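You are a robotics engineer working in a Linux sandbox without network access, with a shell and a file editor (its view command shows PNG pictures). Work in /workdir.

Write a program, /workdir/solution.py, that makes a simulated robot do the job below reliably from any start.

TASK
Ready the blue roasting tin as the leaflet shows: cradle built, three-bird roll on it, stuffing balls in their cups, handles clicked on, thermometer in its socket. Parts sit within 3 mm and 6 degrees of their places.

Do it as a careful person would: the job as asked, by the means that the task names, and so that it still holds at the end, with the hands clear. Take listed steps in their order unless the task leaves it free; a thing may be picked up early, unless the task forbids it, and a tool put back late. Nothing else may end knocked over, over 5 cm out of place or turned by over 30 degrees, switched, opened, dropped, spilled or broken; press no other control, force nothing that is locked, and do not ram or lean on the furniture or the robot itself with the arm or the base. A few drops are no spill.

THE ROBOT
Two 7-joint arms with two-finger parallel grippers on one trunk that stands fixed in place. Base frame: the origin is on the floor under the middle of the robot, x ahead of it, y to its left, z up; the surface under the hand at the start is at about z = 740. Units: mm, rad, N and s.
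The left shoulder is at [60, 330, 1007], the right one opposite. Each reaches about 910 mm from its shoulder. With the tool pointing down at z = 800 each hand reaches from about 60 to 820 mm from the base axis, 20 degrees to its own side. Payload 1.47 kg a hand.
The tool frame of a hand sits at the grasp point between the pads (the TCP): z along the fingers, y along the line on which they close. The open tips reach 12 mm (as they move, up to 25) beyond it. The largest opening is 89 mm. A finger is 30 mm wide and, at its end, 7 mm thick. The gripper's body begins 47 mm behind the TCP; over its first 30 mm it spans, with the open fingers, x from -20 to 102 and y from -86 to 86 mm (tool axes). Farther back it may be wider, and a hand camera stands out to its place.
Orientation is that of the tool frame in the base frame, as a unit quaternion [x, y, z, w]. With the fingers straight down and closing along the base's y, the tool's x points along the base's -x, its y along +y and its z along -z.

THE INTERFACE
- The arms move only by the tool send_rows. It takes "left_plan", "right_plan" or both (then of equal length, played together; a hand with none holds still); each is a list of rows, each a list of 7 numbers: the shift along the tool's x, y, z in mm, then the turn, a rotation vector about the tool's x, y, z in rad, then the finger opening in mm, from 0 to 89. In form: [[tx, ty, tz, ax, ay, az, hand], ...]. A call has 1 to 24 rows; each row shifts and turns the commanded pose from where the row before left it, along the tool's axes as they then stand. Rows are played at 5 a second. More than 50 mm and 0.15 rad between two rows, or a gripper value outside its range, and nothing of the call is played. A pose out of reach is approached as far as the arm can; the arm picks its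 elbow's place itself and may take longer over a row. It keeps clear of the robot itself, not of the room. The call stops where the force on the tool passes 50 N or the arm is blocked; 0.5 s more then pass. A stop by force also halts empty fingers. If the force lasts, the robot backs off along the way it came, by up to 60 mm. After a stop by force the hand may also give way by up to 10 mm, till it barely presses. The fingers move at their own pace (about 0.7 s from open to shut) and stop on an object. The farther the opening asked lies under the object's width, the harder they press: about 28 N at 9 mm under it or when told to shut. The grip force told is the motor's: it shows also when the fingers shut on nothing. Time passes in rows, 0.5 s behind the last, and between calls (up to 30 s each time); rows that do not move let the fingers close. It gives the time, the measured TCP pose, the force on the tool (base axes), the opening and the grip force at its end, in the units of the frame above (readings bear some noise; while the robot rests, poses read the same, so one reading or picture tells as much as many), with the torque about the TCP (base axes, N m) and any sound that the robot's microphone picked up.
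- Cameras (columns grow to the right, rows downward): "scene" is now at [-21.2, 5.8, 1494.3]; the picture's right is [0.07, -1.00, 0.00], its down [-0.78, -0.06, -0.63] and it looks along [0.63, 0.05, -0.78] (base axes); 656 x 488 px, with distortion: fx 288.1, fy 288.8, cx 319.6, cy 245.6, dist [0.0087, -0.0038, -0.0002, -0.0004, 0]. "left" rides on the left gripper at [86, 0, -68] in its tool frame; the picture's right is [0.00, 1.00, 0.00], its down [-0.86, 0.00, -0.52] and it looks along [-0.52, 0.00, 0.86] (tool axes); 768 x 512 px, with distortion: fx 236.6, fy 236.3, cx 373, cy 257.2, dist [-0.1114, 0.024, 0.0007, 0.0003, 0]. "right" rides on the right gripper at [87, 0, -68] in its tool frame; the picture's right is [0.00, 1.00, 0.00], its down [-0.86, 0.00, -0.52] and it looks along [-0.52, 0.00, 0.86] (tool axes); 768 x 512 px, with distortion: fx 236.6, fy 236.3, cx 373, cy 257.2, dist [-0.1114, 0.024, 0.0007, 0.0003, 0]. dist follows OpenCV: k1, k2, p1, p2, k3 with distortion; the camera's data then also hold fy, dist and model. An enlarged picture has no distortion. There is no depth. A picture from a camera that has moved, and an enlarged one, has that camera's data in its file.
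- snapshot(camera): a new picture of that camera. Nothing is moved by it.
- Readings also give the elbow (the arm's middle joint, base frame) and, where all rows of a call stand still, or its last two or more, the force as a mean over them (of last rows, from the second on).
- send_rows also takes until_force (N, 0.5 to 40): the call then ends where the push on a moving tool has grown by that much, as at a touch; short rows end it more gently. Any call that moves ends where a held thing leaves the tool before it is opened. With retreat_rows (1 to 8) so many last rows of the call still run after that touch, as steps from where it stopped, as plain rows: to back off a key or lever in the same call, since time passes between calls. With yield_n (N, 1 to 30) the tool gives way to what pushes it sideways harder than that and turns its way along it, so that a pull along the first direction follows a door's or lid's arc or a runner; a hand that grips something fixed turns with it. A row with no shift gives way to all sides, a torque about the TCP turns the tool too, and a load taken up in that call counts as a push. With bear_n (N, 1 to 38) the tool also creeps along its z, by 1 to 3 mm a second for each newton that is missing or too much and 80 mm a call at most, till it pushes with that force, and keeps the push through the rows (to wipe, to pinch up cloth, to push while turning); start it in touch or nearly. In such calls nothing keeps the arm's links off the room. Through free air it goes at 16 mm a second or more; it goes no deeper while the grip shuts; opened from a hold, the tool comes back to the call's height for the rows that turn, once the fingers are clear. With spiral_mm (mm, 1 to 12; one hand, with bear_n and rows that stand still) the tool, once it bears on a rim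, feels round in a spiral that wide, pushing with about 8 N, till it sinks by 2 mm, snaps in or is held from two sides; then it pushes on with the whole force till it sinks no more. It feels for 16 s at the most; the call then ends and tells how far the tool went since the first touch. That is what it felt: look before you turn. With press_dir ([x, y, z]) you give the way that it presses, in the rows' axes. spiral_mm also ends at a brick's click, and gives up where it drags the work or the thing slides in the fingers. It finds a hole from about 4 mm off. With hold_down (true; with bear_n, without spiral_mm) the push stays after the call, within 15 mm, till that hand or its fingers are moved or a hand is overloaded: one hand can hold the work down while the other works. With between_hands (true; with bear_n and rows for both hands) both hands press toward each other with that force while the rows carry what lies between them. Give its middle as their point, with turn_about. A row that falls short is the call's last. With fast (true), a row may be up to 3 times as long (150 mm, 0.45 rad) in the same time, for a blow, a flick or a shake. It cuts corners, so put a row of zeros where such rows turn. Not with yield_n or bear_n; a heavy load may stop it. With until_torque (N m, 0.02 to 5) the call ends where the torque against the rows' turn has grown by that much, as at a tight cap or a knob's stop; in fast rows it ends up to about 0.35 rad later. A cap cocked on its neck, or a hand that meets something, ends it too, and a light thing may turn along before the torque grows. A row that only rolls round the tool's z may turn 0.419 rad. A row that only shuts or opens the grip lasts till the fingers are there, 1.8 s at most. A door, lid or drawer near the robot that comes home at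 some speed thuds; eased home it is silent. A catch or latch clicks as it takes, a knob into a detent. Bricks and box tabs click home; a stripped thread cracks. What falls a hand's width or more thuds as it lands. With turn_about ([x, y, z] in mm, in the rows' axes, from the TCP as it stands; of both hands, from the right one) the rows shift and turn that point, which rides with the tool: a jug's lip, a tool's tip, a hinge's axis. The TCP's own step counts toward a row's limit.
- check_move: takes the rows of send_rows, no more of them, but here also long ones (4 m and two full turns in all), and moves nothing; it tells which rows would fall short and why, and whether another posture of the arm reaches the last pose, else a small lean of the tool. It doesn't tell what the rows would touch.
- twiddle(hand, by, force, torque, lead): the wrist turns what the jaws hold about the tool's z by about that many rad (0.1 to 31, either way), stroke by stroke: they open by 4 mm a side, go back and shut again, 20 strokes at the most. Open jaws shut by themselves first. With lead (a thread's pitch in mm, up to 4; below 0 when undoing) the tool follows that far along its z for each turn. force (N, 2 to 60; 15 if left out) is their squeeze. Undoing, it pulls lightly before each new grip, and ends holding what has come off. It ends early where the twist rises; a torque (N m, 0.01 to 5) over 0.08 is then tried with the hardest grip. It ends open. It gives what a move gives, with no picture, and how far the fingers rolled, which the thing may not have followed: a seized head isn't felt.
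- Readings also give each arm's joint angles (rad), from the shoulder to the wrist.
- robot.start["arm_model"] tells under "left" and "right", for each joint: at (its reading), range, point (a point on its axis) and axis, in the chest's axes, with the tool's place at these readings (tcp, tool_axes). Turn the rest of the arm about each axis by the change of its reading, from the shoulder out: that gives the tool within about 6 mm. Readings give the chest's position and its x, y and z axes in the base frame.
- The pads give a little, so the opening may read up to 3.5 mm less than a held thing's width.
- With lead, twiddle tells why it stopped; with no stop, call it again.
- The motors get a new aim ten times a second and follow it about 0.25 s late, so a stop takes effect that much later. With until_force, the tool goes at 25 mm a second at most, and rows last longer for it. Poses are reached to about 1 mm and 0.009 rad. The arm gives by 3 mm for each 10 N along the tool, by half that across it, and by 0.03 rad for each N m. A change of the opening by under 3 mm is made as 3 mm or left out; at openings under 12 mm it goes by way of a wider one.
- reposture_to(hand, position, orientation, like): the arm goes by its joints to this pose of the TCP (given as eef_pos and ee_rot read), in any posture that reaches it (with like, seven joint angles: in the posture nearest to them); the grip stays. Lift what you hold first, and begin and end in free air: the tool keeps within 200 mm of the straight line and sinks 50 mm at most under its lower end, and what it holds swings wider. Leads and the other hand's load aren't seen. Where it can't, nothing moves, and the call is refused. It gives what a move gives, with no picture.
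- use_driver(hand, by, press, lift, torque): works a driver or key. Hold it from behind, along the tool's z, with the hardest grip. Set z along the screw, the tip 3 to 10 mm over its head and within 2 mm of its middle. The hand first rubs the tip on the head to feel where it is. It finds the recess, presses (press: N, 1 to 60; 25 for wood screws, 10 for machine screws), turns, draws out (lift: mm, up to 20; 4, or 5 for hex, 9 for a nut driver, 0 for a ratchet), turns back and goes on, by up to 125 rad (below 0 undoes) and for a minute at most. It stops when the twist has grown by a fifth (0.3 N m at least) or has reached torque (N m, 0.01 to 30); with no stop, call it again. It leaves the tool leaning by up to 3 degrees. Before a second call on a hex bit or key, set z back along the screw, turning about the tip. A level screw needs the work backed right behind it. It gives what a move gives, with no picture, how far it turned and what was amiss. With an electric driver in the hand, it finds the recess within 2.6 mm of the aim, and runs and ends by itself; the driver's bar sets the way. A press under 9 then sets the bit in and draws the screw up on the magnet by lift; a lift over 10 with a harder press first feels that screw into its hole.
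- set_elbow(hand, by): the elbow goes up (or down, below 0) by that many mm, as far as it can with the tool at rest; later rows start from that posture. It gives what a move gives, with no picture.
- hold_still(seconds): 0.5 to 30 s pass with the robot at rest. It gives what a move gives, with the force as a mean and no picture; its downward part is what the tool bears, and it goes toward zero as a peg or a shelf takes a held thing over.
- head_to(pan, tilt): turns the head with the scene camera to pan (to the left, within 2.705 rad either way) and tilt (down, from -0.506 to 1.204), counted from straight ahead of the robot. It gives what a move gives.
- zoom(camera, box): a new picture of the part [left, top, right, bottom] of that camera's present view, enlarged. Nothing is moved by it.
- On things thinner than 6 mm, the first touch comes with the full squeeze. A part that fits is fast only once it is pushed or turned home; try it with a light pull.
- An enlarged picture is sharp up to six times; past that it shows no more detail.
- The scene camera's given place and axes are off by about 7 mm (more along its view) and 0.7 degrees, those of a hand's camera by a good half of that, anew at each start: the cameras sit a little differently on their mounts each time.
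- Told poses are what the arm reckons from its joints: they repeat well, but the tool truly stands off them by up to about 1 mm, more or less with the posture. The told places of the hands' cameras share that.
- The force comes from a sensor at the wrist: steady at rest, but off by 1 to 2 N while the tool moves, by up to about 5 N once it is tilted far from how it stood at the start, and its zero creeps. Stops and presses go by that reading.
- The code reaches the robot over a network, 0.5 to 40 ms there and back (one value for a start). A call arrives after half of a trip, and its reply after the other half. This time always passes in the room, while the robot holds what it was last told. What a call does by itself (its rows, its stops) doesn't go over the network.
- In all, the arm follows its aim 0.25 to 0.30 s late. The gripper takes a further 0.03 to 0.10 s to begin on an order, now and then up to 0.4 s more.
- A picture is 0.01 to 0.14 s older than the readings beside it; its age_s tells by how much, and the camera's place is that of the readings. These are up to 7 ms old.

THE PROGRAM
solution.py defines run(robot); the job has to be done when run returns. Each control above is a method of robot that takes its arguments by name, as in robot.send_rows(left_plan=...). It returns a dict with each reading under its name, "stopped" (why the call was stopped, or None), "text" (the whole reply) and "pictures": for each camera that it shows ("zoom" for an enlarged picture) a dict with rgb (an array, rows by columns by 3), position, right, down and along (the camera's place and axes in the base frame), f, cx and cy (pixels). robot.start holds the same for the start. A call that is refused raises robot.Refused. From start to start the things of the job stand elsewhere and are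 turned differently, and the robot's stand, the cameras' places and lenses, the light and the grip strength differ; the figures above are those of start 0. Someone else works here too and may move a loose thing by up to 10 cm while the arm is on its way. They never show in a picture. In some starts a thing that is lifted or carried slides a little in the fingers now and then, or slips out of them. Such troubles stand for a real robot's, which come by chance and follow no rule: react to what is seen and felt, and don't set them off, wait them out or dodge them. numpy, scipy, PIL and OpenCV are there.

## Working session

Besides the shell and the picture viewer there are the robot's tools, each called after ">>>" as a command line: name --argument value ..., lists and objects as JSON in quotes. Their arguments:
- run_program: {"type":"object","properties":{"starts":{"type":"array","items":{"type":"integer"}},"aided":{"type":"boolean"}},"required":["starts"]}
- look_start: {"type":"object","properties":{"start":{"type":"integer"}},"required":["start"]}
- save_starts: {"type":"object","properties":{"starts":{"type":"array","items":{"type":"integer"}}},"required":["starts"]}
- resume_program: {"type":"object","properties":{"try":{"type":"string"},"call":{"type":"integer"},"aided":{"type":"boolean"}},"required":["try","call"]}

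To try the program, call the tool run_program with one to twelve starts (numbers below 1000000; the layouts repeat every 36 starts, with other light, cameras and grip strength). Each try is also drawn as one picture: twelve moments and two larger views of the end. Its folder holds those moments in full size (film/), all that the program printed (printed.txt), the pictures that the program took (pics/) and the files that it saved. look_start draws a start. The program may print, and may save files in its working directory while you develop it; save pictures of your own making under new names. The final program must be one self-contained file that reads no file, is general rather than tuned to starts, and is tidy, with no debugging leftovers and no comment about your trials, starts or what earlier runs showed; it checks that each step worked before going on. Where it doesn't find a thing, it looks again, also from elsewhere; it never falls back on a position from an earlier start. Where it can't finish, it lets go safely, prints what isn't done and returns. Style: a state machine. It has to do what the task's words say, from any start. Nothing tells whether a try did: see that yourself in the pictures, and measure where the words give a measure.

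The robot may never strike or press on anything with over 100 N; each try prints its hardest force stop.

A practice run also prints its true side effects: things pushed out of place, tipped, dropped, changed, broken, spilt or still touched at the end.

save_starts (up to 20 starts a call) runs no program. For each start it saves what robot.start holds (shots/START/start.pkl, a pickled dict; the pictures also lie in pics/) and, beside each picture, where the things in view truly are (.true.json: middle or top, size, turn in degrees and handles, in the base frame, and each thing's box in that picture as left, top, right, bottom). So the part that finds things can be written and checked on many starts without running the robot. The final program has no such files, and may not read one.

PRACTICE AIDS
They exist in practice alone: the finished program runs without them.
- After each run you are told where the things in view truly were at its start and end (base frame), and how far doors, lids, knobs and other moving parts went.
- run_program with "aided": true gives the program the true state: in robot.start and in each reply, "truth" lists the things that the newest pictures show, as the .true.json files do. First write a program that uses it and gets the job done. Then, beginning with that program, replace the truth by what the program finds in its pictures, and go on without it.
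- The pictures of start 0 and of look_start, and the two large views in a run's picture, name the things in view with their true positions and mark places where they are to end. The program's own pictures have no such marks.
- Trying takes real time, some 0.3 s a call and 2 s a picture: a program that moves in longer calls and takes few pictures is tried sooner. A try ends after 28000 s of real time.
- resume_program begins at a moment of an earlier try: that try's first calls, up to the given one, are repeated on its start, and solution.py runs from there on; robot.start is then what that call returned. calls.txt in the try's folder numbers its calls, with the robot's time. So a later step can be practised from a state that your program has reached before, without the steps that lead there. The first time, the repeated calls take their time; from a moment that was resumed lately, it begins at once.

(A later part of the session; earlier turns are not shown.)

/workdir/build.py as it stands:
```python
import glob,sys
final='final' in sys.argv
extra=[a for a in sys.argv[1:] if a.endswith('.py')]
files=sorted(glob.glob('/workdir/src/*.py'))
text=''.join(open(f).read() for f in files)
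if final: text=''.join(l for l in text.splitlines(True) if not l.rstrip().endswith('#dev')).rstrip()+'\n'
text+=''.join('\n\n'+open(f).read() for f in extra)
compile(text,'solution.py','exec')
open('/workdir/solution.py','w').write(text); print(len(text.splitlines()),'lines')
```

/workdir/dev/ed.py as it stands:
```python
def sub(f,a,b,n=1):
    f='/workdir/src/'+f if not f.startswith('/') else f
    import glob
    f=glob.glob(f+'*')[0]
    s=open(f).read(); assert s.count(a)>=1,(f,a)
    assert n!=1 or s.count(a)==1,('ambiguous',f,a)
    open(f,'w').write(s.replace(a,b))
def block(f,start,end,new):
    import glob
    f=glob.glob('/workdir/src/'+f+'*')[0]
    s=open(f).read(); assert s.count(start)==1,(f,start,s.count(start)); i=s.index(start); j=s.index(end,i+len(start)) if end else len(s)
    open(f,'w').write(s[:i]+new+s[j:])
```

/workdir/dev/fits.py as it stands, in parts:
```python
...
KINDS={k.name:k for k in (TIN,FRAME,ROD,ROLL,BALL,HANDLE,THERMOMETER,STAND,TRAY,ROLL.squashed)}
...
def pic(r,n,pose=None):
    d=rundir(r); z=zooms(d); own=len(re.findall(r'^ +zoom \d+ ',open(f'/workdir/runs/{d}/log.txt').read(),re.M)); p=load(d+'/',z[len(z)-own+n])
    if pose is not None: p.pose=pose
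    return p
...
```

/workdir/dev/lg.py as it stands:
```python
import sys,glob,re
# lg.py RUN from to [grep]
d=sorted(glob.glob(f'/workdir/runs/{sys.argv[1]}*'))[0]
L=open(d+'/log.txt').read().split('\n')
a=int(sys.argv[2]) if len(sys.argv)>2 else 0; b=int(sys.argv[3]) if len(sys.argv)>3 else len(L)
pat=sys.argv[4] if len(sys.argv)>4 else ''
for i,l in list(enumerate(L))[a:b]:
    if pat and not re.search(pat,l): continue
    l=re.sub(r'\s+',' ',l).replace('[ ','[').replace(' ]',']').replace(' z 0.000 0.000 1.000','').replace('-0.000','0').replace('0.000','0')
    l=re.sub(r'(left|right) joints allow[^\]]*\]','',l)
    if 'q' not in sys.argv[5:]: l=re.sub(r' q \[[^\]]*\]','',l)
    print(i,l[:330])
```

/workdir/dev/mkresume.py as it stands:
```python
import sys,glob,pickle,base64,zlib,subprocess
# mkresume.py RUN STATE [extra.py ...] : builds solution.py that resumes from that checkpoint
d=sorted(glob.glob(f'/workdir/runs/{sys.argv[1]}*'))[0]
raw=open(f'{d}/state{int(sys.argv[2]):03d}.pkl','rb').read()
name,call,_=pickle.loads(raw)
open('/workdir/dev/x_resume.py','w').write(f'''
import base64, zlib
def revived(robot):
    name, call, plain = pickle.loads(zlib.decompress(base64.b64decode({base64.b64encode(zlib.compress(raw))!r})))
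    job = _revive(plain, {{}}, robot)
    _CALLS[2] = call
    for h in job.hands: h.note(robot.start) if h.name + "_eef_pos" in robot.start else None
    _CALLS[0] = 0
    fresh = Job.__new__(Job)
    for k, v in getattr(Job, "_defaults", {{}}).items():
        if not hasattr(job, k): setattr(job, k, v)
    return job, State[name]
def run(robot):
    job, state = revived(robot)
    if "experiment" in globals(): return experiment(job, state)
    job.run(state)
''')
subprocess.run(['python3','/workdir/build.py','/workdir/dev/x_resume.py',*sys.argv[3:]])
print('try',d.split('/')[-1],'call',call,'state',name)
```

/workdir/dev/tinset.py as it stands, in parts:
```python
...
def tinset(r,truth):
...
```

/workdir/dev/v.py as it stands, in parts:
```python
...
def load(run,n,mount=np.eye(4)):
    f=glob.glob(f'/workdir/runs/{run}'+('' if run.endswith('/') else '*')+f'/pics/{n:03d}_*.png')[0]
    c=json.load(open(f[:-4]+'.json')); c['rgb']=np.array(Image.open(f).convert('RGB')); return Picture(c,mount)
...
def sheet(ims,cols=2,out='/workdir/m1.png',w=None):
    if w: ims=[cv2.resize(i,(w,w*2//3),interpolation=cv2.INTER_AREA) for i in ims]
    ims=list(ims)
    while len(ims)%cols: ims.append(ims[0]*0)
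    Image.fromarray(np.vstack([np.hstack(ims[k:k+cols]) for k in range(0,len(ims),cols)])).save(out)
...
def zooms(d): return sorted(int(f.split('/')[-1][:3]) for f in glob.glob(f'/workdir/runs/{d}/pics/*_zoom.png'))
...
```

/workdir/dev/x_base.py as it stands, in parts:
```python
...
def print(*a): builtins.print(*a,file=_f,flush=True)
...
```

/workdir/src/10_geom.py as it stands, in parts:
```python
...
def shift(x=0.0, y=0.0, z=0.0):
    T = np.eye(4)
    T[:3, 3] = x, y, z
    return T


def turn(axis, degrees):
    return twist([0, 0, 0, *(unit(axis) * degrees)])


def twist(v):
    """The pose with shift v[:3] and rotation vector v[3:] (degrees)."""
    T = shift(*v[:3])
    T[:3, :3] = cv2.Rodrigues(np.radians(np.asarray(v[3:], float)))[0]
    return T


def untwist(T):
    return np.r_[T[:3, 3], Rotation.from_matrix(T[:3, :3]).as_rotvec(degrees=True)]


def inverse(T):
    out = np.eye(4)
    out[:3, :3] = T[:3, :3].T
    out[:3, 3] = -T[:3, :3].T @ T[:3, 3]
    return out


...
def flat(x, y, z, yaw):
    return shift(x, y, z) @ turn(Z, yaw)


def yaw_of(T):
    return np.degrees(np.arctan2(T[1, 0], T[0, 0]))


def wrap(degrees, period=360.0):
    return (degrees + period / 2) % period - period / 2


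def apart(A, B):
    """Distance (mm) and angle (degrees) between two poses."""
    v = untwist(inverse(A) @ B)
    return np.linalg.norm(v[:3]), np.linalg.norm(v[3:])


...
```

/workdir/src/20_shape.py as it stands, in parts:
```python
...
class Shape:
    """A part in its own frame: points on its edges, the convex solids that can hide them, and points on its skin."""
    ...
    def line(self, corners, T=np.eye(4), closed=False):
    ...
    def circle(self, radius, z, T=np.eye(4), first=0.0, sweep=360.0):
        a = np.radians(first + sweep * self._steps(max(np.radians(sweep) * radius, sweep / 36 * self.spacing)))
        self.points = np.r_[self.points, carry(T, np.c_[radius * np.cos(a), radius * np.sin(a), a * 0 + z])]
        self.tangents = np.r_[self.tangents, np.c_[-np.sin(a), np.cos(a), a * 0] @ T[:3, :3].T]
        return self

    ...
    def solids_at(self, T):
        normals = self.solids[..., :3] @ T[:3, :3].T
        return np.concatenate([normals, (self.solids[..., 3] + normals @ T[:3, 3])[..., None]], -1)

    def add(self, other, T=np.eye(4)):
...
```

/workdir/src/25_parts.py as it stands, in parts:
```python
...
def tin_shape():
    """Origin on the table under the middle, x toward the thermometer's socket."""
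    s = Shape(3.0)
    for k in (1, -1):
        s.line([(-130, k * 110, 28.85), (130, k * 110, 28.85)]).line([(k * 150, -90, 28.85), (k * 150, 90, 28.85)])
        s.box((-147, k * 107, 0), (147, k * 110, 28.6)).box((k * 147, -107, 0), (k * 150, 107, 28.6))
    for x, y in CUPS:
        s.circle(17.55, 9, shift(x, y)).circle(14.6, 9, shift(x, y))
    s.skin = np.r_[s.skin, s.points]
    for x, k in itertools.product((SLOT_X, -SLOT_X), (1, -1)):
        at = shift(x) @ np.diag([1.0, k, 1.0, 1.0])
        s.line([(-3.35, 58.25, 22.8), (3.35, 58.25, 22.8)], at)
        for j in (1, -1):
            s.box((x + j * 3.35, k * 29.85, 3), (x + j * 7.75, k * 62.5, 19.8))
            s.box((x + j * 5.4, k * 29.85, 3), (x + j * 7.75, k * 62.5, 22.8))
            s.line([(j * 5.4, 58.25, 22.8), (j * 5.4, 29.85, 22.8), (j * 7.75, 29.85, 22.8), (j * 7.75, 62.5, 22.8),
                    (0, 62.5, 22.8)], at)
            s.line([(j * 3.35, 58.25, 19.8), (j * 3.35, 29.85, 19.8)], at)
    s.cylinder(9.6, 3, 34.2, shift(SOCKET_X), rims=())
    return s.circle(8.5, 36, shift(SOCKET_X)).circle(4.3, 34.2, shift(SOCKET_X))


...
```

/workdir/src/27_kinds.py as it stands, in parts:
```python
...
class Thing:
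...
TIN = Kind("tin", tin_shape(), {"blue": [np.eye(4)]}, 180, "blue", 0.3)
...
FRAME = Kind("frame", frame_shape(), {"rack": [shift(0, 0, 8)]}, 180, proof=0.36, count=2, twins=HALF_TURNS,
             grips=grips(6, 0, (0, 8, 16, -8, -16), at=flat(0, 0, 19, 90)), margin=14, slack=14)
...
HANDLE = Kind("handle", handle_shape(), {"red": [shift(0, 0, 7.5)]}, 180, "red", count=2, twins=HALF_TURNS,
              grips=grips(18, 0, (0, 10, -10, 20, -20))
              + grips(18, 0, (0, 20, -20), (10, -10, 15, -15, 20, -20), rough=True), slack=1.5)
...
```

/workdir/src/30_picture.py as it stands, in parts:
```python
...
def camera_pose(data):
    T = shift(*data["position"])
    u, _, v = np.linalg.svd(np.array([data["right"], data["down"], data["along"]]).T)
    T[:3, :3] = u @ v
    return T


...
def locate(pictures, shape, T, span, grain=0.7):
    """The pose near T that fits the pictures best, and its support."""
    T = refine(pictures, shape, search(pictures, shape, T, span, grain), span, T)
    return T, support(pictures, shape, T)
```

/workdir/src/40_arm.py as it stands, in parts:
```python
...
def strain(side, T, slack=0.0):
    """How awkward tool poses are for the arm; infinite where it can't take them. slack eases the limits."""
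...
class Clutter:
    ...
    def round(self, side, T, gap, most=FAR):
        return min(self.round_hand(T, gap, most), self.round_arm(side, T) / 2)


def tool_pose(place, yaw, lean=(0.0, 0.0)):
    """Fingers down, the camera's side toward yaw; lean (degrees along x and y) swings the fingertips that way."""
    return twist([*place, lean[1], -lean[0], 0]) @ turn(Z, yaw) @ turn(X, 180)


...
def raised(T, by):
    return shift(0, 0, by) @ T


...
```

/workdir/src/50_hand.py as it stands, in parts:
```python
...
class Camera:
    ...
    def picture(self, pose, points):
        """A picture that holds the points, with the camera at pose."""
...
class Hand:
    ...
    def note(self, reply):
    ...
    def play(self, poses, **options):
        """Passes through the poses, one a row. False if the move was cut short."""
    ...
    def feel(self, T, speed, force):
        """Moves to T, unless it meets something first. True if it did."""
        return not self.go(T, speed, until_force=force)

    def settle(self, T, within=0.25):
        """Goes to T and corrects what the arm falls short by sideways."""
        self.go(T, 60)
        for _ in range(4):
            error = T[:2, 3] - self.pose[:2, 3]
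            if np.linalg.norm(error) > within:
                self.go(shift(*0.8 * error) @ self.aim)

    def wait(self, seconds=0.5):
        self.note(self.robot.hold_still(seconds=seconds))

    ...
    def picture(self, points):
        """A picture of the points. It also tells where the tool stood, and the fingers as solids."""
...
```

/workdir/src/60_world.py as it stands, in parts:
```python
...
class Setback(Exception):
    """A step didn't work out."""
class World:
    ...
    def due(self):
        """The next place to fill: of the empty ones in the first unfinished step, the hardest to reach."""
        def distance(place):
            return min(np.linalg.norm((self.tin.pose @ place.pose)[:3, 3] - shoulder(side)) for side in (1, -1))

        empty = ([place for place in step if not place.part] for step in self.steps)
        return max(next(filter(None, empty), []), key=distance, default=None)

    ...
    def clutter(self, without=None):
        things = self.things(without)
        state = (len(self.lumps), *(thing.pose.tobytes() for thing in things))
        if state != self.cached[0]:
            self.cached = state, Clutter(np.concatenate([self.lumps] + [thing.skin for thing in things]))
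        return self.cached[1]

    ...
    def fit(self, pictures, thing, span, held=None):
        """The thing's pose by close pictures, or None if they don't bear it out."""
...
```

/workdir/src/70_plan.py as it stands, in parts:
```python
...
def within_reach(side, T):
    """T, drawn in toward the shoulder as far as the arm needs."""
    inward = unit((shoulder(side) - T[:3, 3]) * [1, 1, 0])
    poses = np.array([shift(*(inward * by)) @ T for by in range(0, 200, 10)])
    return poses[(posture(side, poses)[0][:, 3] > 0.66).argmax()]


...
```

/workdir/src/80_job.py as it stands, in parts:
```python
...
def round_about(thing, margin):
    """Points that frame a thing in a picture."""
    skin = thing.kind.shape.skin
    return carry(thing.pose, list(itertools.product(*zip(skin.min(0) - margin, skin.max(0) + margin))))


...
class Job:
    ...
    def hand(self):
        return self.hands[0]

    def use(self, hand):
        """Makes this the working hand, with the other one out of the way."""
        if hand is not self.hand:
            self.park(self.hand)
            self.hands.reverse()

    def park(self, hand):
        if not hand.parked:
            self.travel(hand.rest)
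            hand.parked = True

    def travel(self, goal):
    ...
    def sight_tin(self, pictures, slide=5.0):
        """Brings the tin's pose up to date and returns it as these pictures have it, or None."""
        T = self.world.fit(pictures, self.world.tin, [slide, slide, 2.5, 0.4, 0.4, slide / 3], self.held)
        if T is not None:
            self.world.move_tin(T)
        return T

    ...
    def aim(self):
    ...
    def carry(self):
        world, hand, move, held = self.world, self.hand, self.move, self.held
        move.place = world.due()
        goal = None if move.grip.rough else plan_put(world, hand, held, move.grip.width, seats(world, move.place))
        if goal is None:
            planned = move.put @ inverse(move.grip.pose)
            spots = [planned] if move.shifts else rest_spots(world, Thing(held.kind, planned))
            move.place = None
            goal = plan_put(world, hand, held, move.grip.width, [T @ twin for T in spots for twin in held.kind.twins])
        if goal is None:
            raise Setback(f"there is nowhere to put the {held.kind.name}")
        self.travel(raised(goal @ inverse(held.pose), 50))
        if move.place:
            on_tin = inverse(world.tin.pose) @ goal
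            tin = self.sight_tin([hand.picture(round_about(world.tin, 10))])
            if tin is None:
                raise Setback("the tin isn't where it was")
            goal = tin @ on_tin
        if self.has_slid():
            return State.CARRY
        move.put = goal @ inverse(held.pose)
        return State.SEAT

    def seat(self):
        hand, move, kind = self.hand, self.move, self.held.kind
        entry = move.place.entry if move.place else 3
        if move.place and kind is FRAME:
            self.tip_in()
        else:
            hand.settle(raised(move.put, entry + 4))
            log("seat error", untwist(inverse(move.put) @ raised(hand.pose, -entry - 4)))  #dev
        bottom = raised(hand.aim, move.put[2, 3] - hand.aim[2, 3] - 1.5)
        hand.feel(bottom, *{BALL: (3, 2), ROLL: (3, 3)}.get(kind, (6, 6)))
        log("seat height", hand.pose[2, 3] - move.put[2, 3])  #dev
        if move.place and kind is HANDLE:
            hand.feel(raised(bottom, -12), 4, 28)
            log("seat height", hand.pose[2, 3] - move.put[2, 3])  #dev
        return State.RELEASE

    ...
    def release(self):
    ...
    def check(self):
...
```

View /workdir/m1.png

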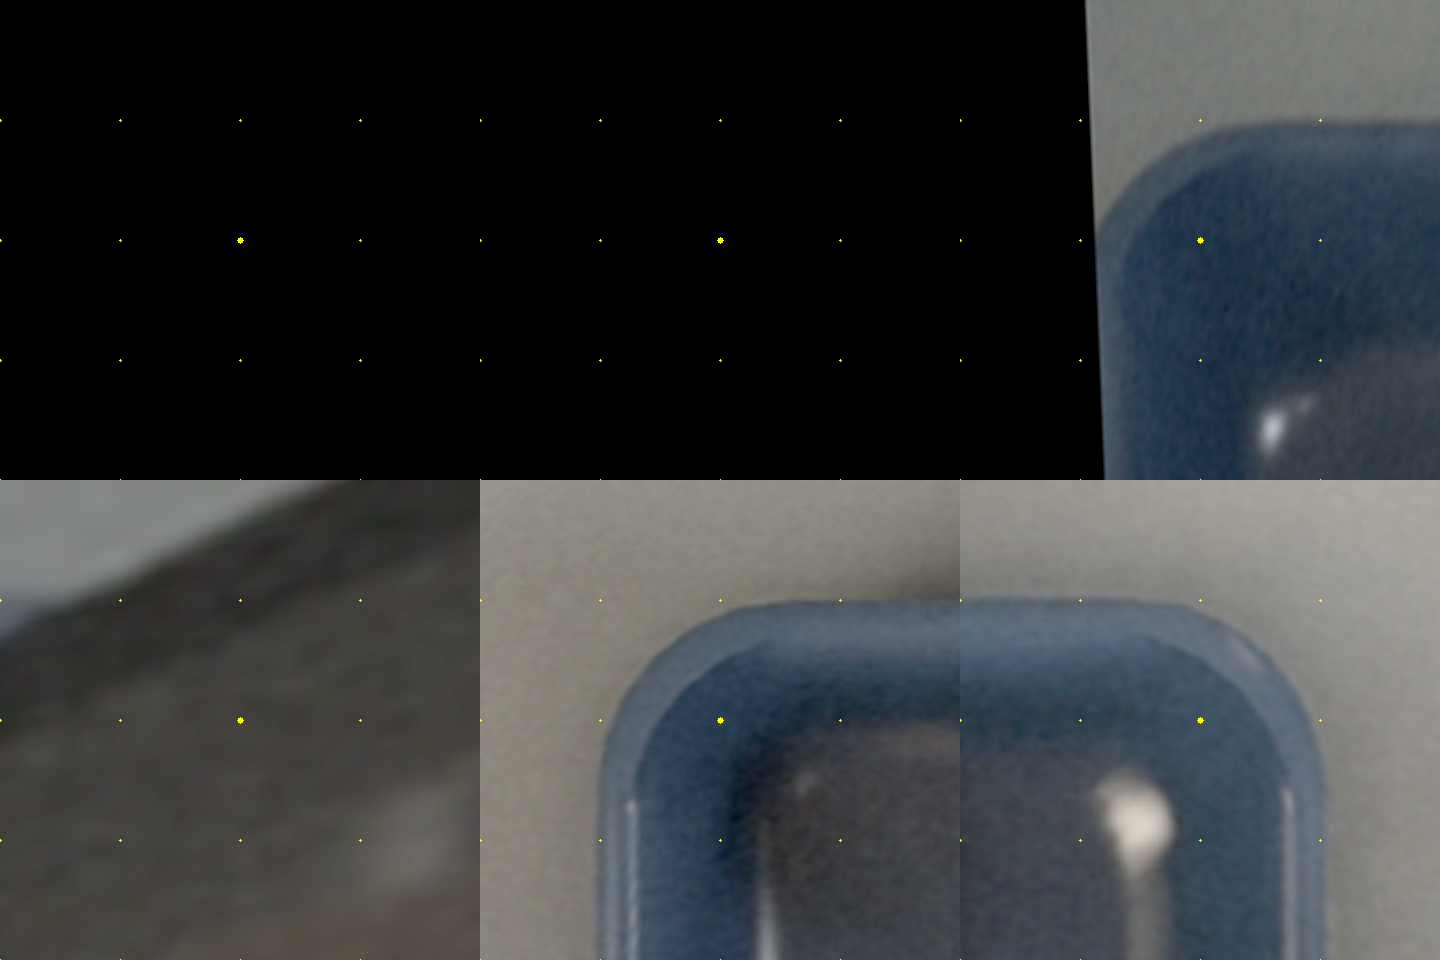

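```bash
cd /workdir && python3 - <<'E'
import sys; sys.path.insert(0,'dev')
from ed import *
sub('25','''    for k in (1, -1):
        s.line([(-130, k * 110, 28.85), (130, k * 110, 28.85)]).line([(k * 150, -90, 28.85), (k * 150, 90, 28.85)])
''','''    for radius, (k, (x, y)) in itertools.product((15, 12), enumerate([(135, 95), (95, 135)] * 2)):
        corner = turn(Z, 90 * k) @ shift(x, y)
        s.circle(radius, 28.85, corner, 0, 90).line([(radius, 0, 28.85), (radius, -2 * y, 28.85)], corner)
    for k in (1, -1):
''')
E
cat > /tmp/t.py <<'E'
import sys; sys.path.insert(0,'/workdir/dev')
from fits import *
S=pickle.load(open('/workdir/dev/tinset.pkl','rb')); T0=flat(665,60,740,-90)
E=[]
for r,side,st,n,num,pose,screens,placed in S:
    p=pic(r,num,pose); p.screens=screens; row=''
    asm=Shape().add(TIN.shape)
    for name,T in placed:
        if name in('frame','rod'): asm.add(KINDS[name].shape,inverse(T0)@T)
    own=[s.tobytes() for name,T in placed if name in('frame','rod') for s in KINDS[name].shape.solids_at(T)]
    es=[]
    for sh,span,off in ((TIN.shape,[5,5,1,.2,.2,1.7],1),(TIN.shape,[5,5,1,.2,.2,1.7],-1),(asm,[5,5,1,.2,.2,1.7],1)):
        if sh is asm: p.screens=[s for s in screens if s.tobytes() not in own]
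        T,pr=locate([p],sh,T0@twist([1.5*off,-off,0,0,0,0.3*off]),span); e=untwist(inverse(T0)@T); es.append(e)
        row+=' | %5.1f %5.1f %5.1f y%5.2f p%.2f'%(*e[:3],e[5],pr)
    E.append(es)
    if n>=7: print(r,side,st[:2],n,num,row)
print(np.array(E).std(0)); print(np.abs(E).max(0))
E
time python3 /tmp/t.py
```

```text
011 l CH 7 77  |   0.2  -0.5   0.8 y 0.24 p0.74 |   0.2  -0.5   0.8 y 0.24 p0.74 |   0.0  -0.3   0.9 y 0.31 p0.64
015 r CA 7 4  |   0.3   0.3  -0.5 y-0.07 p0.78 |   0.3   0.3  -0.5 y-0.08 p0.78 |  -0.1   0.2  -0.4 y 0.05 p0.58
015 r CH 8 6  |   0.2   0.7  -0.5 y 0.02 p0.75 |   0.2   0.7  -0.5 y 0.01 p0.75 |  -0.2   0.7  -0.3 y 0.15 p0.57
015 l CA 8 12  |   0.5  -1.1  -0.0 y 0.22 p0.67 |   0.9  -1.6  -0.7 y 0.39 p0.67 |   0.5  -1.3  -0.1 y 0.21 p0.60
015 l CH 9 14  |   0.2  -1.2   0.2 y-0.01 p0.71 |   0.2  -1.2   0.2 y-0.03 p0.71 |   0.4  -0.9   0.2 y 0.08 p0.62
015 r CA 9 20  |   0.3  -0.2  -0.4 y 0.33 p0.67 |   0.3  -0.2  -0.4 y 0.32 p0.67 |  -0.2  -0.4  -0.2 y 0.04 p0.60
015 r CH 10 22  |  -0.4  -0.9  -0.6 y-0.08 p0.67 |  -0.3  -1.0  -0.9 y-0.08 p0.66 |  -0.4  -0.5  -0.3 y 0.03 p0.52
015 l CA 10 28  |   0.9  -0.8   0.3 y 0.33 p0.66 |   0.1  -1.1   0.7 y-0.15 p0.66 |   0.4  -0.5   0.9 y 0.19 p0.56
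015 l CH 11 30  |   0.7  -0.9   0.4 y 0.10 p0.67 |   0.7  -0.9   0.3 y 0.10 p0.67 |   0.5  -0.7   0.7 y 0.20 p0.58
015 l CA 11 36  |   0.9  -0.2   0.7 y 0.11 p0.63 |   0.9  -0.2   0.7 y 0.15 p0.63 |   0.8  -0.2   0.9 y 0.12 p0.57
015 l CH 12 38  |   2.1  -1.7   0.8 y-0.06 p0.58 |   1.0  -1.5   1.3 y-0.04 p0.61 |   0.0  -0.3   1.4 y 0.31 p0.51
015 r CA 12 44  |  -0.0   0.2  -0.2 y 0.07 p0.78 |  -0.0   0.2  -0.2 y 0.06 p0.78 |   0.0   0.5  -0.3 y 0.15 p0.63
015 r CA 12 46  |  -0.2   0.3  -0.4 y 0.07 p0.76 |  -0.2   0.3  -0.4 y 0.06 p0.76 |  -0.2   0.4  -0.4 y 0.19 p0.62
015 r CA 12 48  |   0.3   0.3  -0.4 y-0.03 p0.73 |   0.3   0.3  -0.4 y-0.02 p0.73 |   0.3   0.6  -0.5 y 0.20 p0.60
015 r CA 12 50  |   0.0   0.2  -0.4 y 0.04 p0.76 |   0.0   0.1  -0.4 y 0.02 p0.76 |  -0.1   0.3  -0.3 y 0.25 p0.60
015 r CH 13 52  |  -0.1   0.2  -0.3 y 0.07 p0.72 |   0.0   0.2  -0.5 y 0.04 p0.73 |  -0.2   0.3  -0.2 y 0.30 p0.58
015 r CA 13 58  |   0.1   0.4  -0.4 y-0.01 p0.73 |   0.1   0.4  -0.4 y-0.01 p0.73 |   0.2   0.8  -0.3 y 0.10 p0.66
015 r CH 14 60  |  -0.1   0.4  -0.4 y 0.06 p0.73 |  -0.2   0.4  -0.3 y 0.03 p0.73 |   0.0   0.7  -0.4 y 0.20 p0.64
015 r CA 14 66  |   0.4  -0.2  -1.0 y 0.19 p0.79 |   0.4  -0.2  -1.0 y 0.18 p0.80 |   0.0   0.4  -0.2 y 0.21 p0.65
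015 r CH 15 68  |   0.7  -0.0  -0.9 y 0.14 p0.75 |   0.6   0.0  -0.9 y 0.14 p0.75 |  -0.3   0.4   0.0 y 0.33 p0.58
015 l CA 15 79  |  -0.2  -0.4   0.0 y 0.15 p0.80 |  -0.2  -0.3   0.1 y 0.14 p0.80 |  -0.5  -0.4  -0.1 y 0.43 p0.61
015 l CH 16 81  |  -0.2  -0.0   0.2 y 0.19 p0.78 |  -0.2  -0.0   0.2 y 0.17 p0.77 |  -0.8  -0.0   0.2 y 0.56 p0.63
015 l CA 16 87  |   0.6  -1.3  -0.9 y 0.19 p0.68 |   0.5  -1.3  -0.8 y 0.18 p0.68 |   0.4  -1.3  -0.5 y 0.29 p0.64
015 l CH 17 89  |   0.5  -0.8  -0.8 y 0.22 p0.66 |   0.5  -0.8  -0.7 y 0.21 p0.66 |  -0.1  -0.8  -0.2 y 0.31 p0.62
015 l CA 17 100  |   0.8  -0.1   0.3 y 0.17 p0.70 |   1.1  -0.2   0.3 y 0.22 p0.70 |   1.0  -0.2   0.5 y 0.26 p0.68
015 l CH 18 102  |   2.2   0.3  -0.1 y 0.23 p0.69 |   1.0   0.3   0.3 y 0.19 p0.71 |   2.0   0.4  -0.4 y 0.16 p0.68
[[0.51 0.53 0.53 0.04 0.09 0.1 ]
 [0.36 0.55 0.58 0.05 0.07 0.11]
 [0.44 0.53 0.47 0.1  0.13 0.12]]
[[2.19 1.72 0.98 0.12 0.27 0.33]
 [1.12 1.6  1.32 0.13 0.22 0.39]
 [1.98 1.3  1.38 0.21 0.36 0.56]]
real	0m29.047s
user	0m28.714s
sys	0m0.488s
```

```bash
cd /workdir && python3 - <<'E'
import sys; sys.path.insert(0,'dev')
from ed import *
sub('80','[slide, slide, 2.5, 0.4, 0.4, slide / 3]','[slide, slide, 1, 0.2, 0.2, slide / 3]')
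sub('80','''            goal = tin @ on_tin
''','''            goal = self.over_pegs(tin @ on_tin) if held.kind is HANDLE else tin @ on_tin
''')
sub('80','''    def seat(self):''','''    def over_pegs(self, goal):
        """A handle's goal, set over the pegs of its frame as they stand: a frame can lean in its slot."""
        world, hover = self.world, self.hand.aim
        frame = min((part for part in world.placed if part.kind is FRAME), key=lambda part: apart(part.pose, goal)[0])
        pictures = []
        for step in (45, -45):
            self.travel(within_reach(self.hand.side, hover @ shift(0, step)))
            pictures.append(self.hand.picture(round_about(frame, 8)))
        self.travel(hover)
        T = world.fit(pictures, frame, [2, 2, 2, 0.3, 3, 0.6], self.held)
        if T is None:
            raise Setback("a frame isn't in its slot")
        return flat(*carry(T, (0, 0, 87)) - 4.3 * Z, yaw_of(goal) + wrap(yaw_of(T) - yaw_of(frame.pose)))

    def seat(self):''')
E
cat > dev/x_handle.py <<'E'
def experiment(job, state):
    job.carry(); h = job.hand; put = job.move.put
    def show(tag): print(tag, (h.pose[:3,3]-put[:3,3]).round(1), (h.force-f0).round(1), h.torque.round(2), h.gap, [l for l in h.text.split("\n") if "ound" in l or "click" in l], (h.stopped or "")[:60])
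    h.settle(raised(put, 15)); f0 = h.force.copy(); show("above")
    hit = h.feel(raised(put, 6), 3, 5); show("entry")
    if hit: return
    h.feel(raised(put, -2), 3, 4); show("down")
    for k in range(12):
        h.play([raised(h.aim, -2)], until_force=40); show("step %d" % k)
        if "click" in h.text or h.force[2] - f0[2] > 30: break
    print(h.text)
    h.wait(1); show("wait")
    h.play([raised(h.aim, h.pose[2,3]-h.aim[2,3])] * 3, until_force=40); show("relax")
    job.release(); job.check()
E
python3 dev/mkresume.py 015 44 dev/x_handle.py
```

```text
1963 lines
try 015_start0 call 483 state CARRY
```

>>> resume_program --try "015_start0" --call 483

```text
start 0: the program ran to its end; ended at 722 s after 34 calls; force stops 0; side effects: none; picture: runs/016_start0/film.png
truly, at the start (base frame, mm): blue roasting tin middle [665.0, 60.0, 758.0], turned -90.0 degrees; cradle frame middle [574.0, 318.0, 791.0], turned -95.0 degrees; cradle frame middle [570.0, 270.0, 791.0], turned -95.0 degrees; cradle rod middle [710.0, 375.0, 759.0], turned -95.0 degrees; cradle rod middle [742.0, 372.0, 759.0], turned -95.0 degrees; cradle rod middle [774.0, 370.0, 759.0], turned -95.0 degrees; cradle rod middle [805.0, 367.0, 759.0], turned -95.0 degrees; cradle rod middle [837.0, 365.0, 759.0], turned -95.0 degrees; three-bird roll middle [734.0, -254.0, 772.0], turned -90.0 degrees; stuffing ball middle [621.0, -170.0, 759.0], turned 67.0 degrees; stuffing ball middle [471.0, -71.0, 755.0], turned -67.0 degrees; stuffing ball middle [434.0, -275.0, 755.0], turned 153.0 degrees; stuffing ball middle [603.0, -287.0, 759.0], turned -13.0 degrees; stuffing ball middle [508.0, -317.0, 755.0], turned 102.0 degrees; stuffing ball middle [846.0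, -225.0, 755.0], turned -126.0 degrees; stuffing ball middle [453.0, -191.0, 755.0], turned -87.0 degrees
truly, at the end (base frame, mm): blue roasting tin middle [665.0, 60.0, 758.0], turned -90.0 degrees; cradle frame middle [664.0, 156.0, 787.0], turned -90.0 degrees; cradle frame middle [666.0, -35.0, 787.0], turned -90.0 degrees; cradle rod middle [687.0, 61.0, 780.0], turned -90.0 degrees; cradle rod middle [665.0, 61.0, 770.0], turned -89.0 degrees; cradle rod middle [643.0, 61.0, 780.0], turned -90.0 degrees; cradle rod middle [707.0, 61.0, 786.0], turned -90.0 degrees; cradle rod middle [624.0, 61.0, 786.0], turned -90.0 degrees; three-bird roll middle [665.0, 61.0, 803.0], turned -90.0 degrees; stuffing ball middle [751.0, -38.0, 759.0], turned 61.0 degrees; stuffing ball middle [751.0, 28.0, 759.0], turned 38.0 degrees; stuffing ball middle [751.0, 159.0, 759.0], turned -146.0 degrees; stuffing ball middle [580.0, 28.0, 759.0], turned -51.0 degrees; stuffing ball middle [581.0, -39.0, 759.0], turned 103.0 degrees; stuffing ball middle [579.0, 159.0, 759.0], turned 8.0 degrees; stuffing ball middle [751.0, 93.0, 759.0], turned -27.0 degrees
above [-0.5  0.4 15. ] [0. 0. 0.] [-0.21 -0.04 -0.06] 18.1 [] 
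entry [ 0. -0.  5.] [-0.1  0.   0. ] [-0.21 -0.07 -0.06] 18.1 [] 
down [ 0.1 -0.4  1.1] [-0.4  0.3  1.1] [-0.21 -0.09 -0.06] 18.1 [] stopped in row 13 (left hand): the force on the tool changed
step 0 [ 0.1 -0.7  1. ] [-1.1  0.6  3.2] [-0.2  -0.05 -0.06] 18.1 [] 
step 1 [ 0.2 -0.6  0.9] [-1.8  0.4  5.4] [-0.2  -0.07 -0.06] 18.1 [] 
step 2 [ 0.5 -1.7  1.1] [-2.8  1.   7.5] [-0.16 -0.03 -0.06] 18.1 [] 
step 3 [ 0.7 -1.8  1. ] [-3.3  0.6  9.9] [-0.18 -0.02 -0.06] 18.1 [] 
step 4 [ 0.5 -2.3  0.9] [-3.   1.3 11.7] [-0.17 -0.03 -0.06] 18.1 [] 
step 5 [ 0.9 -3.1  0.6] [-5.6  1.4 14.1] [-0.16 -0.01 -0.06] 18.1 [] 
step 6 [ 0.  -2.8  0. ] [-5.6  1.8 15.3] [-0.07  0.13 -0.07] 18.1 [] 
step 7 [ 0.  -2.9  0. ] [-7.6  3.2 18.2] [-0.01  0.17 -0.09] 18.1 [] 
step 8 [ 0.1 -3.1  0. ] [-9.   3.7 20.5] [ 0.05  0.19 -0.09] 18.1 [] 
step 9 [ 0.1 -3.2 -0.1] [-9.4  3.4 22.6] [ 0.02  0.23 -0.1 ] 18.1 [] 
step 10 [ 0.2 -3.4 -0.6] [-10.6   4.   24.9] [ 0.03  0.22 -0.12] 18.1 [] 
step 11 [ 0.3 -4.3 -0.4] [-11.8   4.6  27. ] [ 0.06  0.23 -0.16] 18.1 [] 
t: 713.9
left_eef_pos: [660.7, -39.6, 851.2]
left_ee_rot: [0.996, 0.0, 0.088, 0.005]
left_ft_force: [-12.2, 6.1, 27.7]
left_wrist_torque: [0.06, 0.23, -0.16]
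left_finger_gap: 18.1
left_gripper_force: 26.4
left_joint angles: [0.634, 0.833, -0.093, 1.203, -0.023, 0.955, 0.586]
left_elbow: [265.9, 185.0, 1165.1]
right_eef_pos: [259.1, -450.9, 1168.3]
right_ee_rot: [1.0, 0.003, 0.003, 0.001]
right_ft_force: [1.1, -0.5, -0.1]
right_wrist_torque: [0.09, 0.17, 0.01]
right_finger_gap: 37.2
right_gripper_force: 0.1
right_joint angles: [-0.695, -0.742, 0.075, 2.072, 0.054, 1.805, -0.632]
right_elbow: [-60.0, -225.0, 1258.0]
left joints allow a turn about the tool's z of: [4.014, -2.793]
chest position: [-0.7, 0.1, 1007.0]
chest axes: [[1.0, 0.0, 0.0009], [0.0, 1.0, -0.0001], [-0.0009, 0.0001, 1.0]]
head pan, tilt: [0.072, 0.892]
wait [ 0.3 -4.8 -0.5] [-11.4   3.7  26.7] [ 0.1   0.21 -0.19] 18.1 [] 
relax [ 0.3 -1.4 -0.3] [ 0.7 -2.4  0.5] [-0.45 -0.29 -0.2 ] 18.1 []
```

```bash
cd /workdir && python3 dev/lg.py 016 0 100 'fit|placed|slid' | cut -c1-200; cat runs/01[0-6]*/log.txt | grep -o '\] .*' | sed 's/.*q \[[^]]*\]//' | sed 's/[0-9.]\+/N/g' | grep -v '^\] \|^ *$' | cut -c1-150 | sort | uniq -c | sort -rn | head -12; cat runs/016_start0/calls.txt | tail -25 | cut -c1-150 | tr '\n' ';'; python3 dev/lg.py 016 0 100 'zoom'; python3 dev/fits.py 016 740 2 2 3 4 6
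```

```text
5  fit tin (664.0 59.6 739.4 yaw -89.8 z 0.002 0.002 1.000) moved [-1.07 -0.95 -0.59 -0.09 -0.12 0.21] proof 0.72
14  fit frame (664.9 -35.4 744.8 yaw -89.5 z -0.002 0.002 1.000) moved [0.09 0.53 0.79 0.09 -0.14 0.29] proof 0.56
16  fit handle (665.1 -35.8 879.2 yaw 0.3 z 0.011 0.007 1.000) moved [0.14 0. 2.18 0. 0.31 0.] proof 0.76
18  fit handle (665.1 -35.8 880.0 yaw 0.3 z 0.013 0.007 1.000) moved [0.13 0. 2.98 -0. 0.44 0.] proof 0.75
20  slid? [0.77 0.76 0.75]
70  fit tin (664.0 59.6 739.4 yaw -89.8 z 0 0.003 1.000) moved [0.08 -0.01 -0.61 -0.02 -0.16 0.02] proof 0.7
71  fit handle (664.9 -35.4 828.9 yaw 0.1 z -0.017 0 1.000) moved [0.52 0.07 2.21 -0.01 -0.97 -0.1] proof 0.84
72 placed handle [0.52 0.07 2.21 -0.01 -0.97 -0.1]
    115   left joints allow a turn about the tool's z of: [N, -N]
     10   right joints allow a turn about the tool's z of: [N, -N]
     10   N times; it has an f, cx and cy of its own
      7  stopped in row N (left hand): the force on the tool changed by as much as was asked; the  
      6  stopped in row N (left hand): the force on the tool changed by as much as was asked; the commanded pose now lies on the row's line, as far along as t
      4  stopped in row N (right hand): the force on the tool changed by as much as was asked; the 
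      4  stopped in row N (left hand): the force on the tool changed by as much as was asked; the c 
      2  stopped in row N (right hand): the force on the tool changed by as much as was asked; the  
      1  stopped in row N (right hand): the held thing left the tool; the commanded pose is now the measured one right joints allow a turn about the tool's z 
      1   the left forearm leant on something, up to N N
      1   left joints allow a turn about the tool's z of: [N, -N] | the left tool went since the first touch: [-N, N, -N]
      1   left joints allow a turn about the tool's z of: [N, -N] | the left tool went since the first touch: [-N, -N, -N]
493 695.0 s send_rows;494 696.0 s send_rows;495 696.9 s send_rows;496 697.9 s send_rows;497 701.6 s send_rows;498 704.9 s send_rows;499 705.6 s send_rows;500 706.4 s send_rows;501 707.1 s send_rows;502 707.9 s send_rows;503 708.6 s send_rows;504 709.4 s send_rows;505 710.1 s send_rows;506 710.9 s send_rows;507 711.6 s send_rows;508 712.4 s send_rows;509 713.1 s send_rows;510 713.9 s send_rows;511 715.4 s hold_still;512 717.3 s send_rows;513 718.6 s send_rows;514 720.1 s send_rows;515 721.9 s send_rows;516 721.9 s zoom;517 722.0 s zoom;4  zoom 0 [43, 83, 459, 361]
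8  zoom 1 [156, 166, 441, 356]
11  zoom 2 [289, 168, 575, 358]
15  zoom 3 [130, 135, 593, 443]
68  zoom 4 [49, 73, 453, 342]
69  zoom 5 [206, 128, 528, 343]Traceback (most recent call last):
  File "/workdir/dev/fits.py", line 14, in <module>
    r=sys.argv[1]; F=fits(r); ims=[]
                     ~~~~^^^
  File "/workdir/dev/fits.py", line 7, in fits
    def fits(r): return pickle.load(open(f'/workdir/runs/{rundir(r)}/fits.pkl','rb'))
                                    ~~~~^^^^^^^^^^^^^^^^^^^^^^^^^^^^^^^^^^^^^^^^^^^^
FileNotFoundError: [Errno 2] No such file or directory: '/workdir/runs/016_start0/fits.pkl'
```

View /workdir/m1.png

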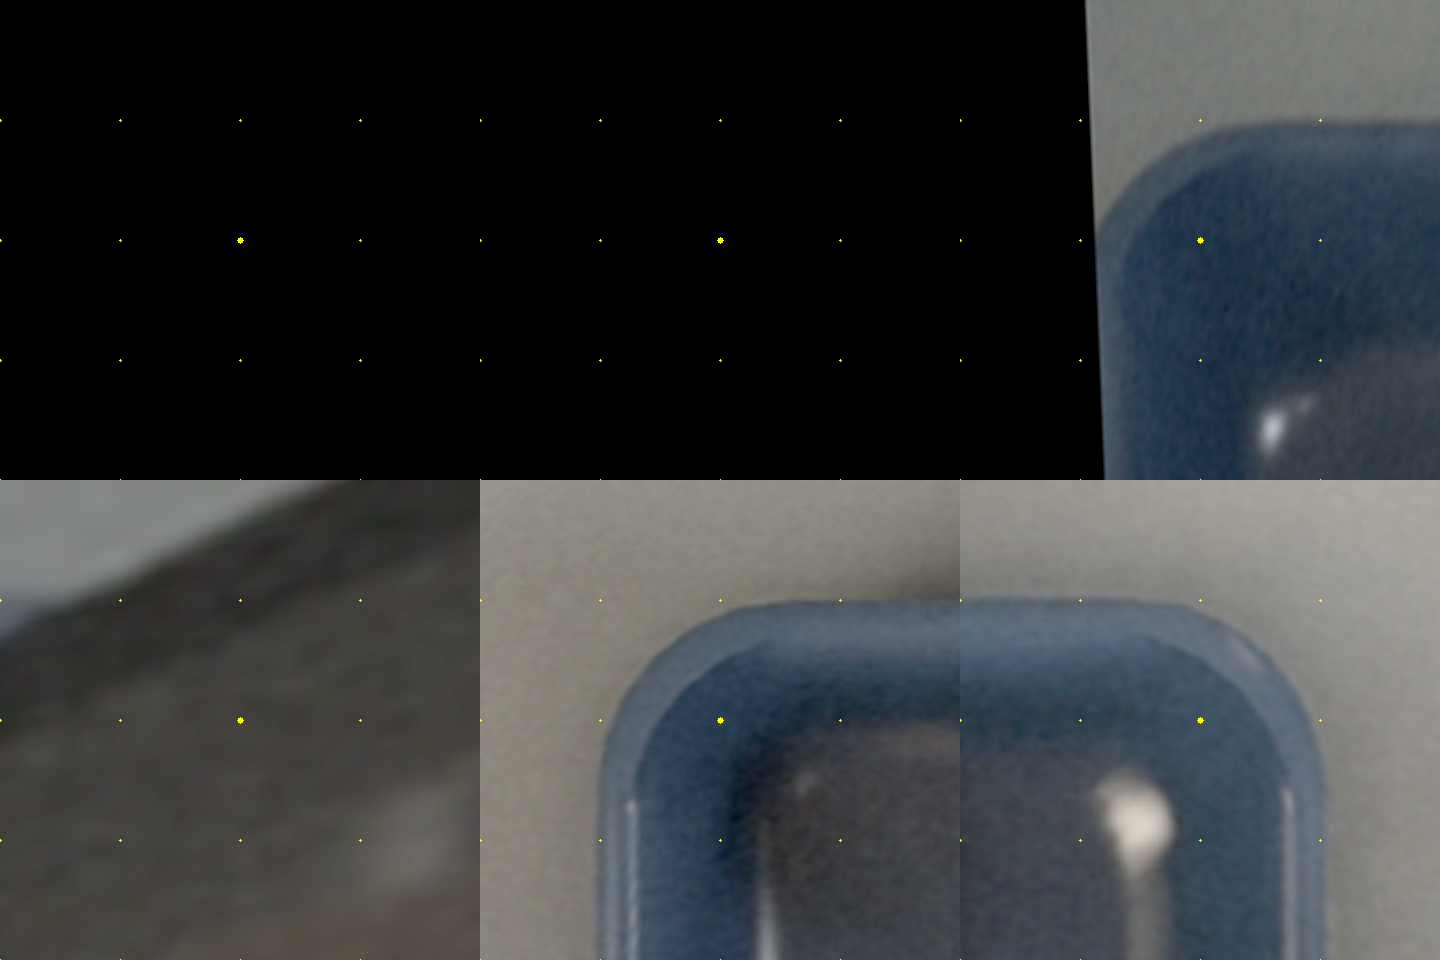

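```bash
cd /workdir && grep -n -B6 'leant' runs/01[0-6]*/log.txt | cut -c1-330; cat > dev/x_handle.py <<'E'
def experiment(job, state):
    h = job.hand; h.note(job.robot.start); h.aim = h.pose; h.opening = 19.5; job.held = None
    w = job.world; w.due().part = Thing(HANDLE, w.tin.pose @ w.due().pose)
    board = w.leaflets[0].pose @ turn(Y, 17.5)
    h.picture(carry(board, [(0, y, z) for y in (-210, 210) for z in (0, 305)]))
    job.park(h)
    for zs in ((0, 100), (100, 200)):
        job.scene.picture(camera_pose(job.scene.lens), carry(board, [(0, y, z) for y in (-210, 210) for z in zs]))
    job.use(job.hands[1]); h = job.hand
    T = tool_pose((640, -130, 835), 90, (0, 58))
    print(strain(h.side, T), w.clutter().round(h.side, T, h.opening))
    job.travel(T)
    h.picture([(665 + x, -35, 822 + z) for x in (-66, 66) for z in (-15, 15)])
    h.picture([(665 - 53 + x, -35, 822 + z) for x in (-10, 10) for z in (-10, 10)])
    h.picture([(665 + 53 + x, -35, 822 + z) for x in (-10, 10) for z in (-10, 10)])
    print(h.camera.mount.tolist())
E
python3 dev/mkresume.py 015 44 dev/x_handle.py
```

```text
runs/011_start0/log.txt-552-    zoom 72 [60, 0, 649, 392]
runs/011_start0/log.txt-553-  fit rod (837.9 363.5 761.2 yaw 85.4 z 0.000 0.006 1.000) moved [-0.03 -0.69  1.69 -0.    0.33 -0.21] proof 0.63
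runs/011_start0/log.txt-554-== GRASP
runs/011_start0/log.txt-555-play 6 {}
runs/011_start0/log.txt-556-    l t 282.9 [819.  365.1 810. ] e [ 0.19  1.09  0.36 -0.26 -0.04 -0.3 ] F [0.1 1.3 1. ] M [-0.18  0.06 -0.07] gap 16.0 0.0 q [-0.218 0.997 0.265 1.131 -0.237 0.700 -1.600]  
runs/011_start0/log.txt-557-play 7 {'until_force': 5}
runs/011_start0/log.txt:558:    l t 285.1 [830.6 364.3 780.6] e [-0.12  0.22 -0.04 -0.26 -0.04 -0.3 ] F [0.  1.4 0.9] M [-0.19  0.04 -0.08] gap 16.0 0.1 q [-0.197 1.103 0.255 1.023 -0.241 0.700 -1.606]  the left forearm leant on something, up to 8 N
1965 lines
try 015_start0 call 483 state CARRY
```

>>> resume_program --try "016_start0" --call 515

```text
start 0: the program ran to its end; ended at 732 s after 9 calls; force stops 0; side effects: none; picture: runs/017_start0/film.png
truly, at the start (base frame, mm): blue roasting tin middle [665.0, 60.0, 758.0], turned -90.0 degrees; cradle frame middle [574.0, 318.0, 791.0], turned -95.0 degrees; cradle frame middle [570.0, 270.0, 791.0], turned -95.0 degrees; cradle rod middle [710.0, 375.0, 759.0], turned -95.0 degrees; cradle rod middle [742.0, 372.0, 759.0], turned -95.0 degrees; cradle rod middle [774.0, 370.0, 759.0], turned -95.0 degrees; cradle rod middle [805.0, 367.0, 759.0], turned -95.0 degrees; cradle rod middle [837.0, 365.0, 759.0], turned -95.0 degrees; three-bird roll middle [734.0, -254.0, 772.0], turned -90.0 degrees; stuffing ball middle [621.0, -170.0, 759.0], turned 67.0 degrees; stuffing ball middle [471.0, -71.0, 755.0], turned -67.0 degrees; stuffing ball middle [434.0, -275.0, 755.0], turned 153.0 degrees; stuffing ball middle [603.0, -287.0, 759.0], turned -13.0 degrees; stuffing ball middle [508.0, -317.0, 755.0], turned 102.0 degrees; stuffing ball middle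 [846.0, -225.0, 755.0], turned -126.0 degrees; stuffing ball middle [453.0, -191.0, 755.0], turned -87.0 degrees
truly, at the end (base frame, mm): blue roasting tin middle [665.0, 60.0, 758.0], turned -90.0 degrees; cradle frame middle [664.0, 156.0, 787.0], turned -90.0 degrees; cradle frame middle [666.0, -35.0, 787.0], turned -90.0 degrees; cradle rod middle [687.0, 61.0, 780.0], turned -90.0 degrees; cradle rod middle [665.0, 61.0, 770.0], turned -89.0 degrees; cradle rod middle [643.0, 61.0, 780.0], turned -90.0 degrees; cradle rod middle [707.0, 61.0, 786.0], turned -90.0 degrees; cradle rod middle [624.0, 61.0, 786.0], turned -90.0 degrees; three-bird roll middle [665.0, 61.0, 803.0], turned -90.0 degrees; stuffing ball middle [751.0, -38.0, 759.0], turned 61.0 degrees; stuffing ball middle [751.0, 28.0, 759.0], turned 38.0 degrees; stuffing ball middle [751.0, 159.0, 759.0], turned -146.0 degrees; stuffing ball middle [580.0, 28.0, 759.0], turned -51.0 degrees; stuffing ball middle [581.0, -39.0, 759.0], turned 103.0 degrees; stuffing ball middle [579.0, 159.0, 759.0], turned 8.0 degrees; stuffing ball middle [751.0, 93.0, 759.0], turned -27.0 degrees
1.3364412644417605 30.0
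[[0.999995012330572, -0.003074945265969174, 0.0007211279987285176, 1.6617405756297496], [0.0030764733077096643, 0.9999930044788062, -0.0021275115598163993, 0.26780240093989127], [-0.0007145809724631556, 0.0021297194795315685, 0.9999974768313029, 3.827483576030842], [0.0, 0.0, 0.0, 1.0]]
```

```bash
cd /workdir && python3 - <<'E'
import sys; sys.path.insert(0,'dev')
import v; v.log=lambda *a:None
from v import *
z=zooms('017_start0')[-6:]
sheet([cv2.resize((255*(load('017_start0/',n).rgb/255.)**0.7).astype(np.uint8),(768,512)) for n in (z[1],z[3],z[4],z[5])],2)
E
```

```text
(no output)
```

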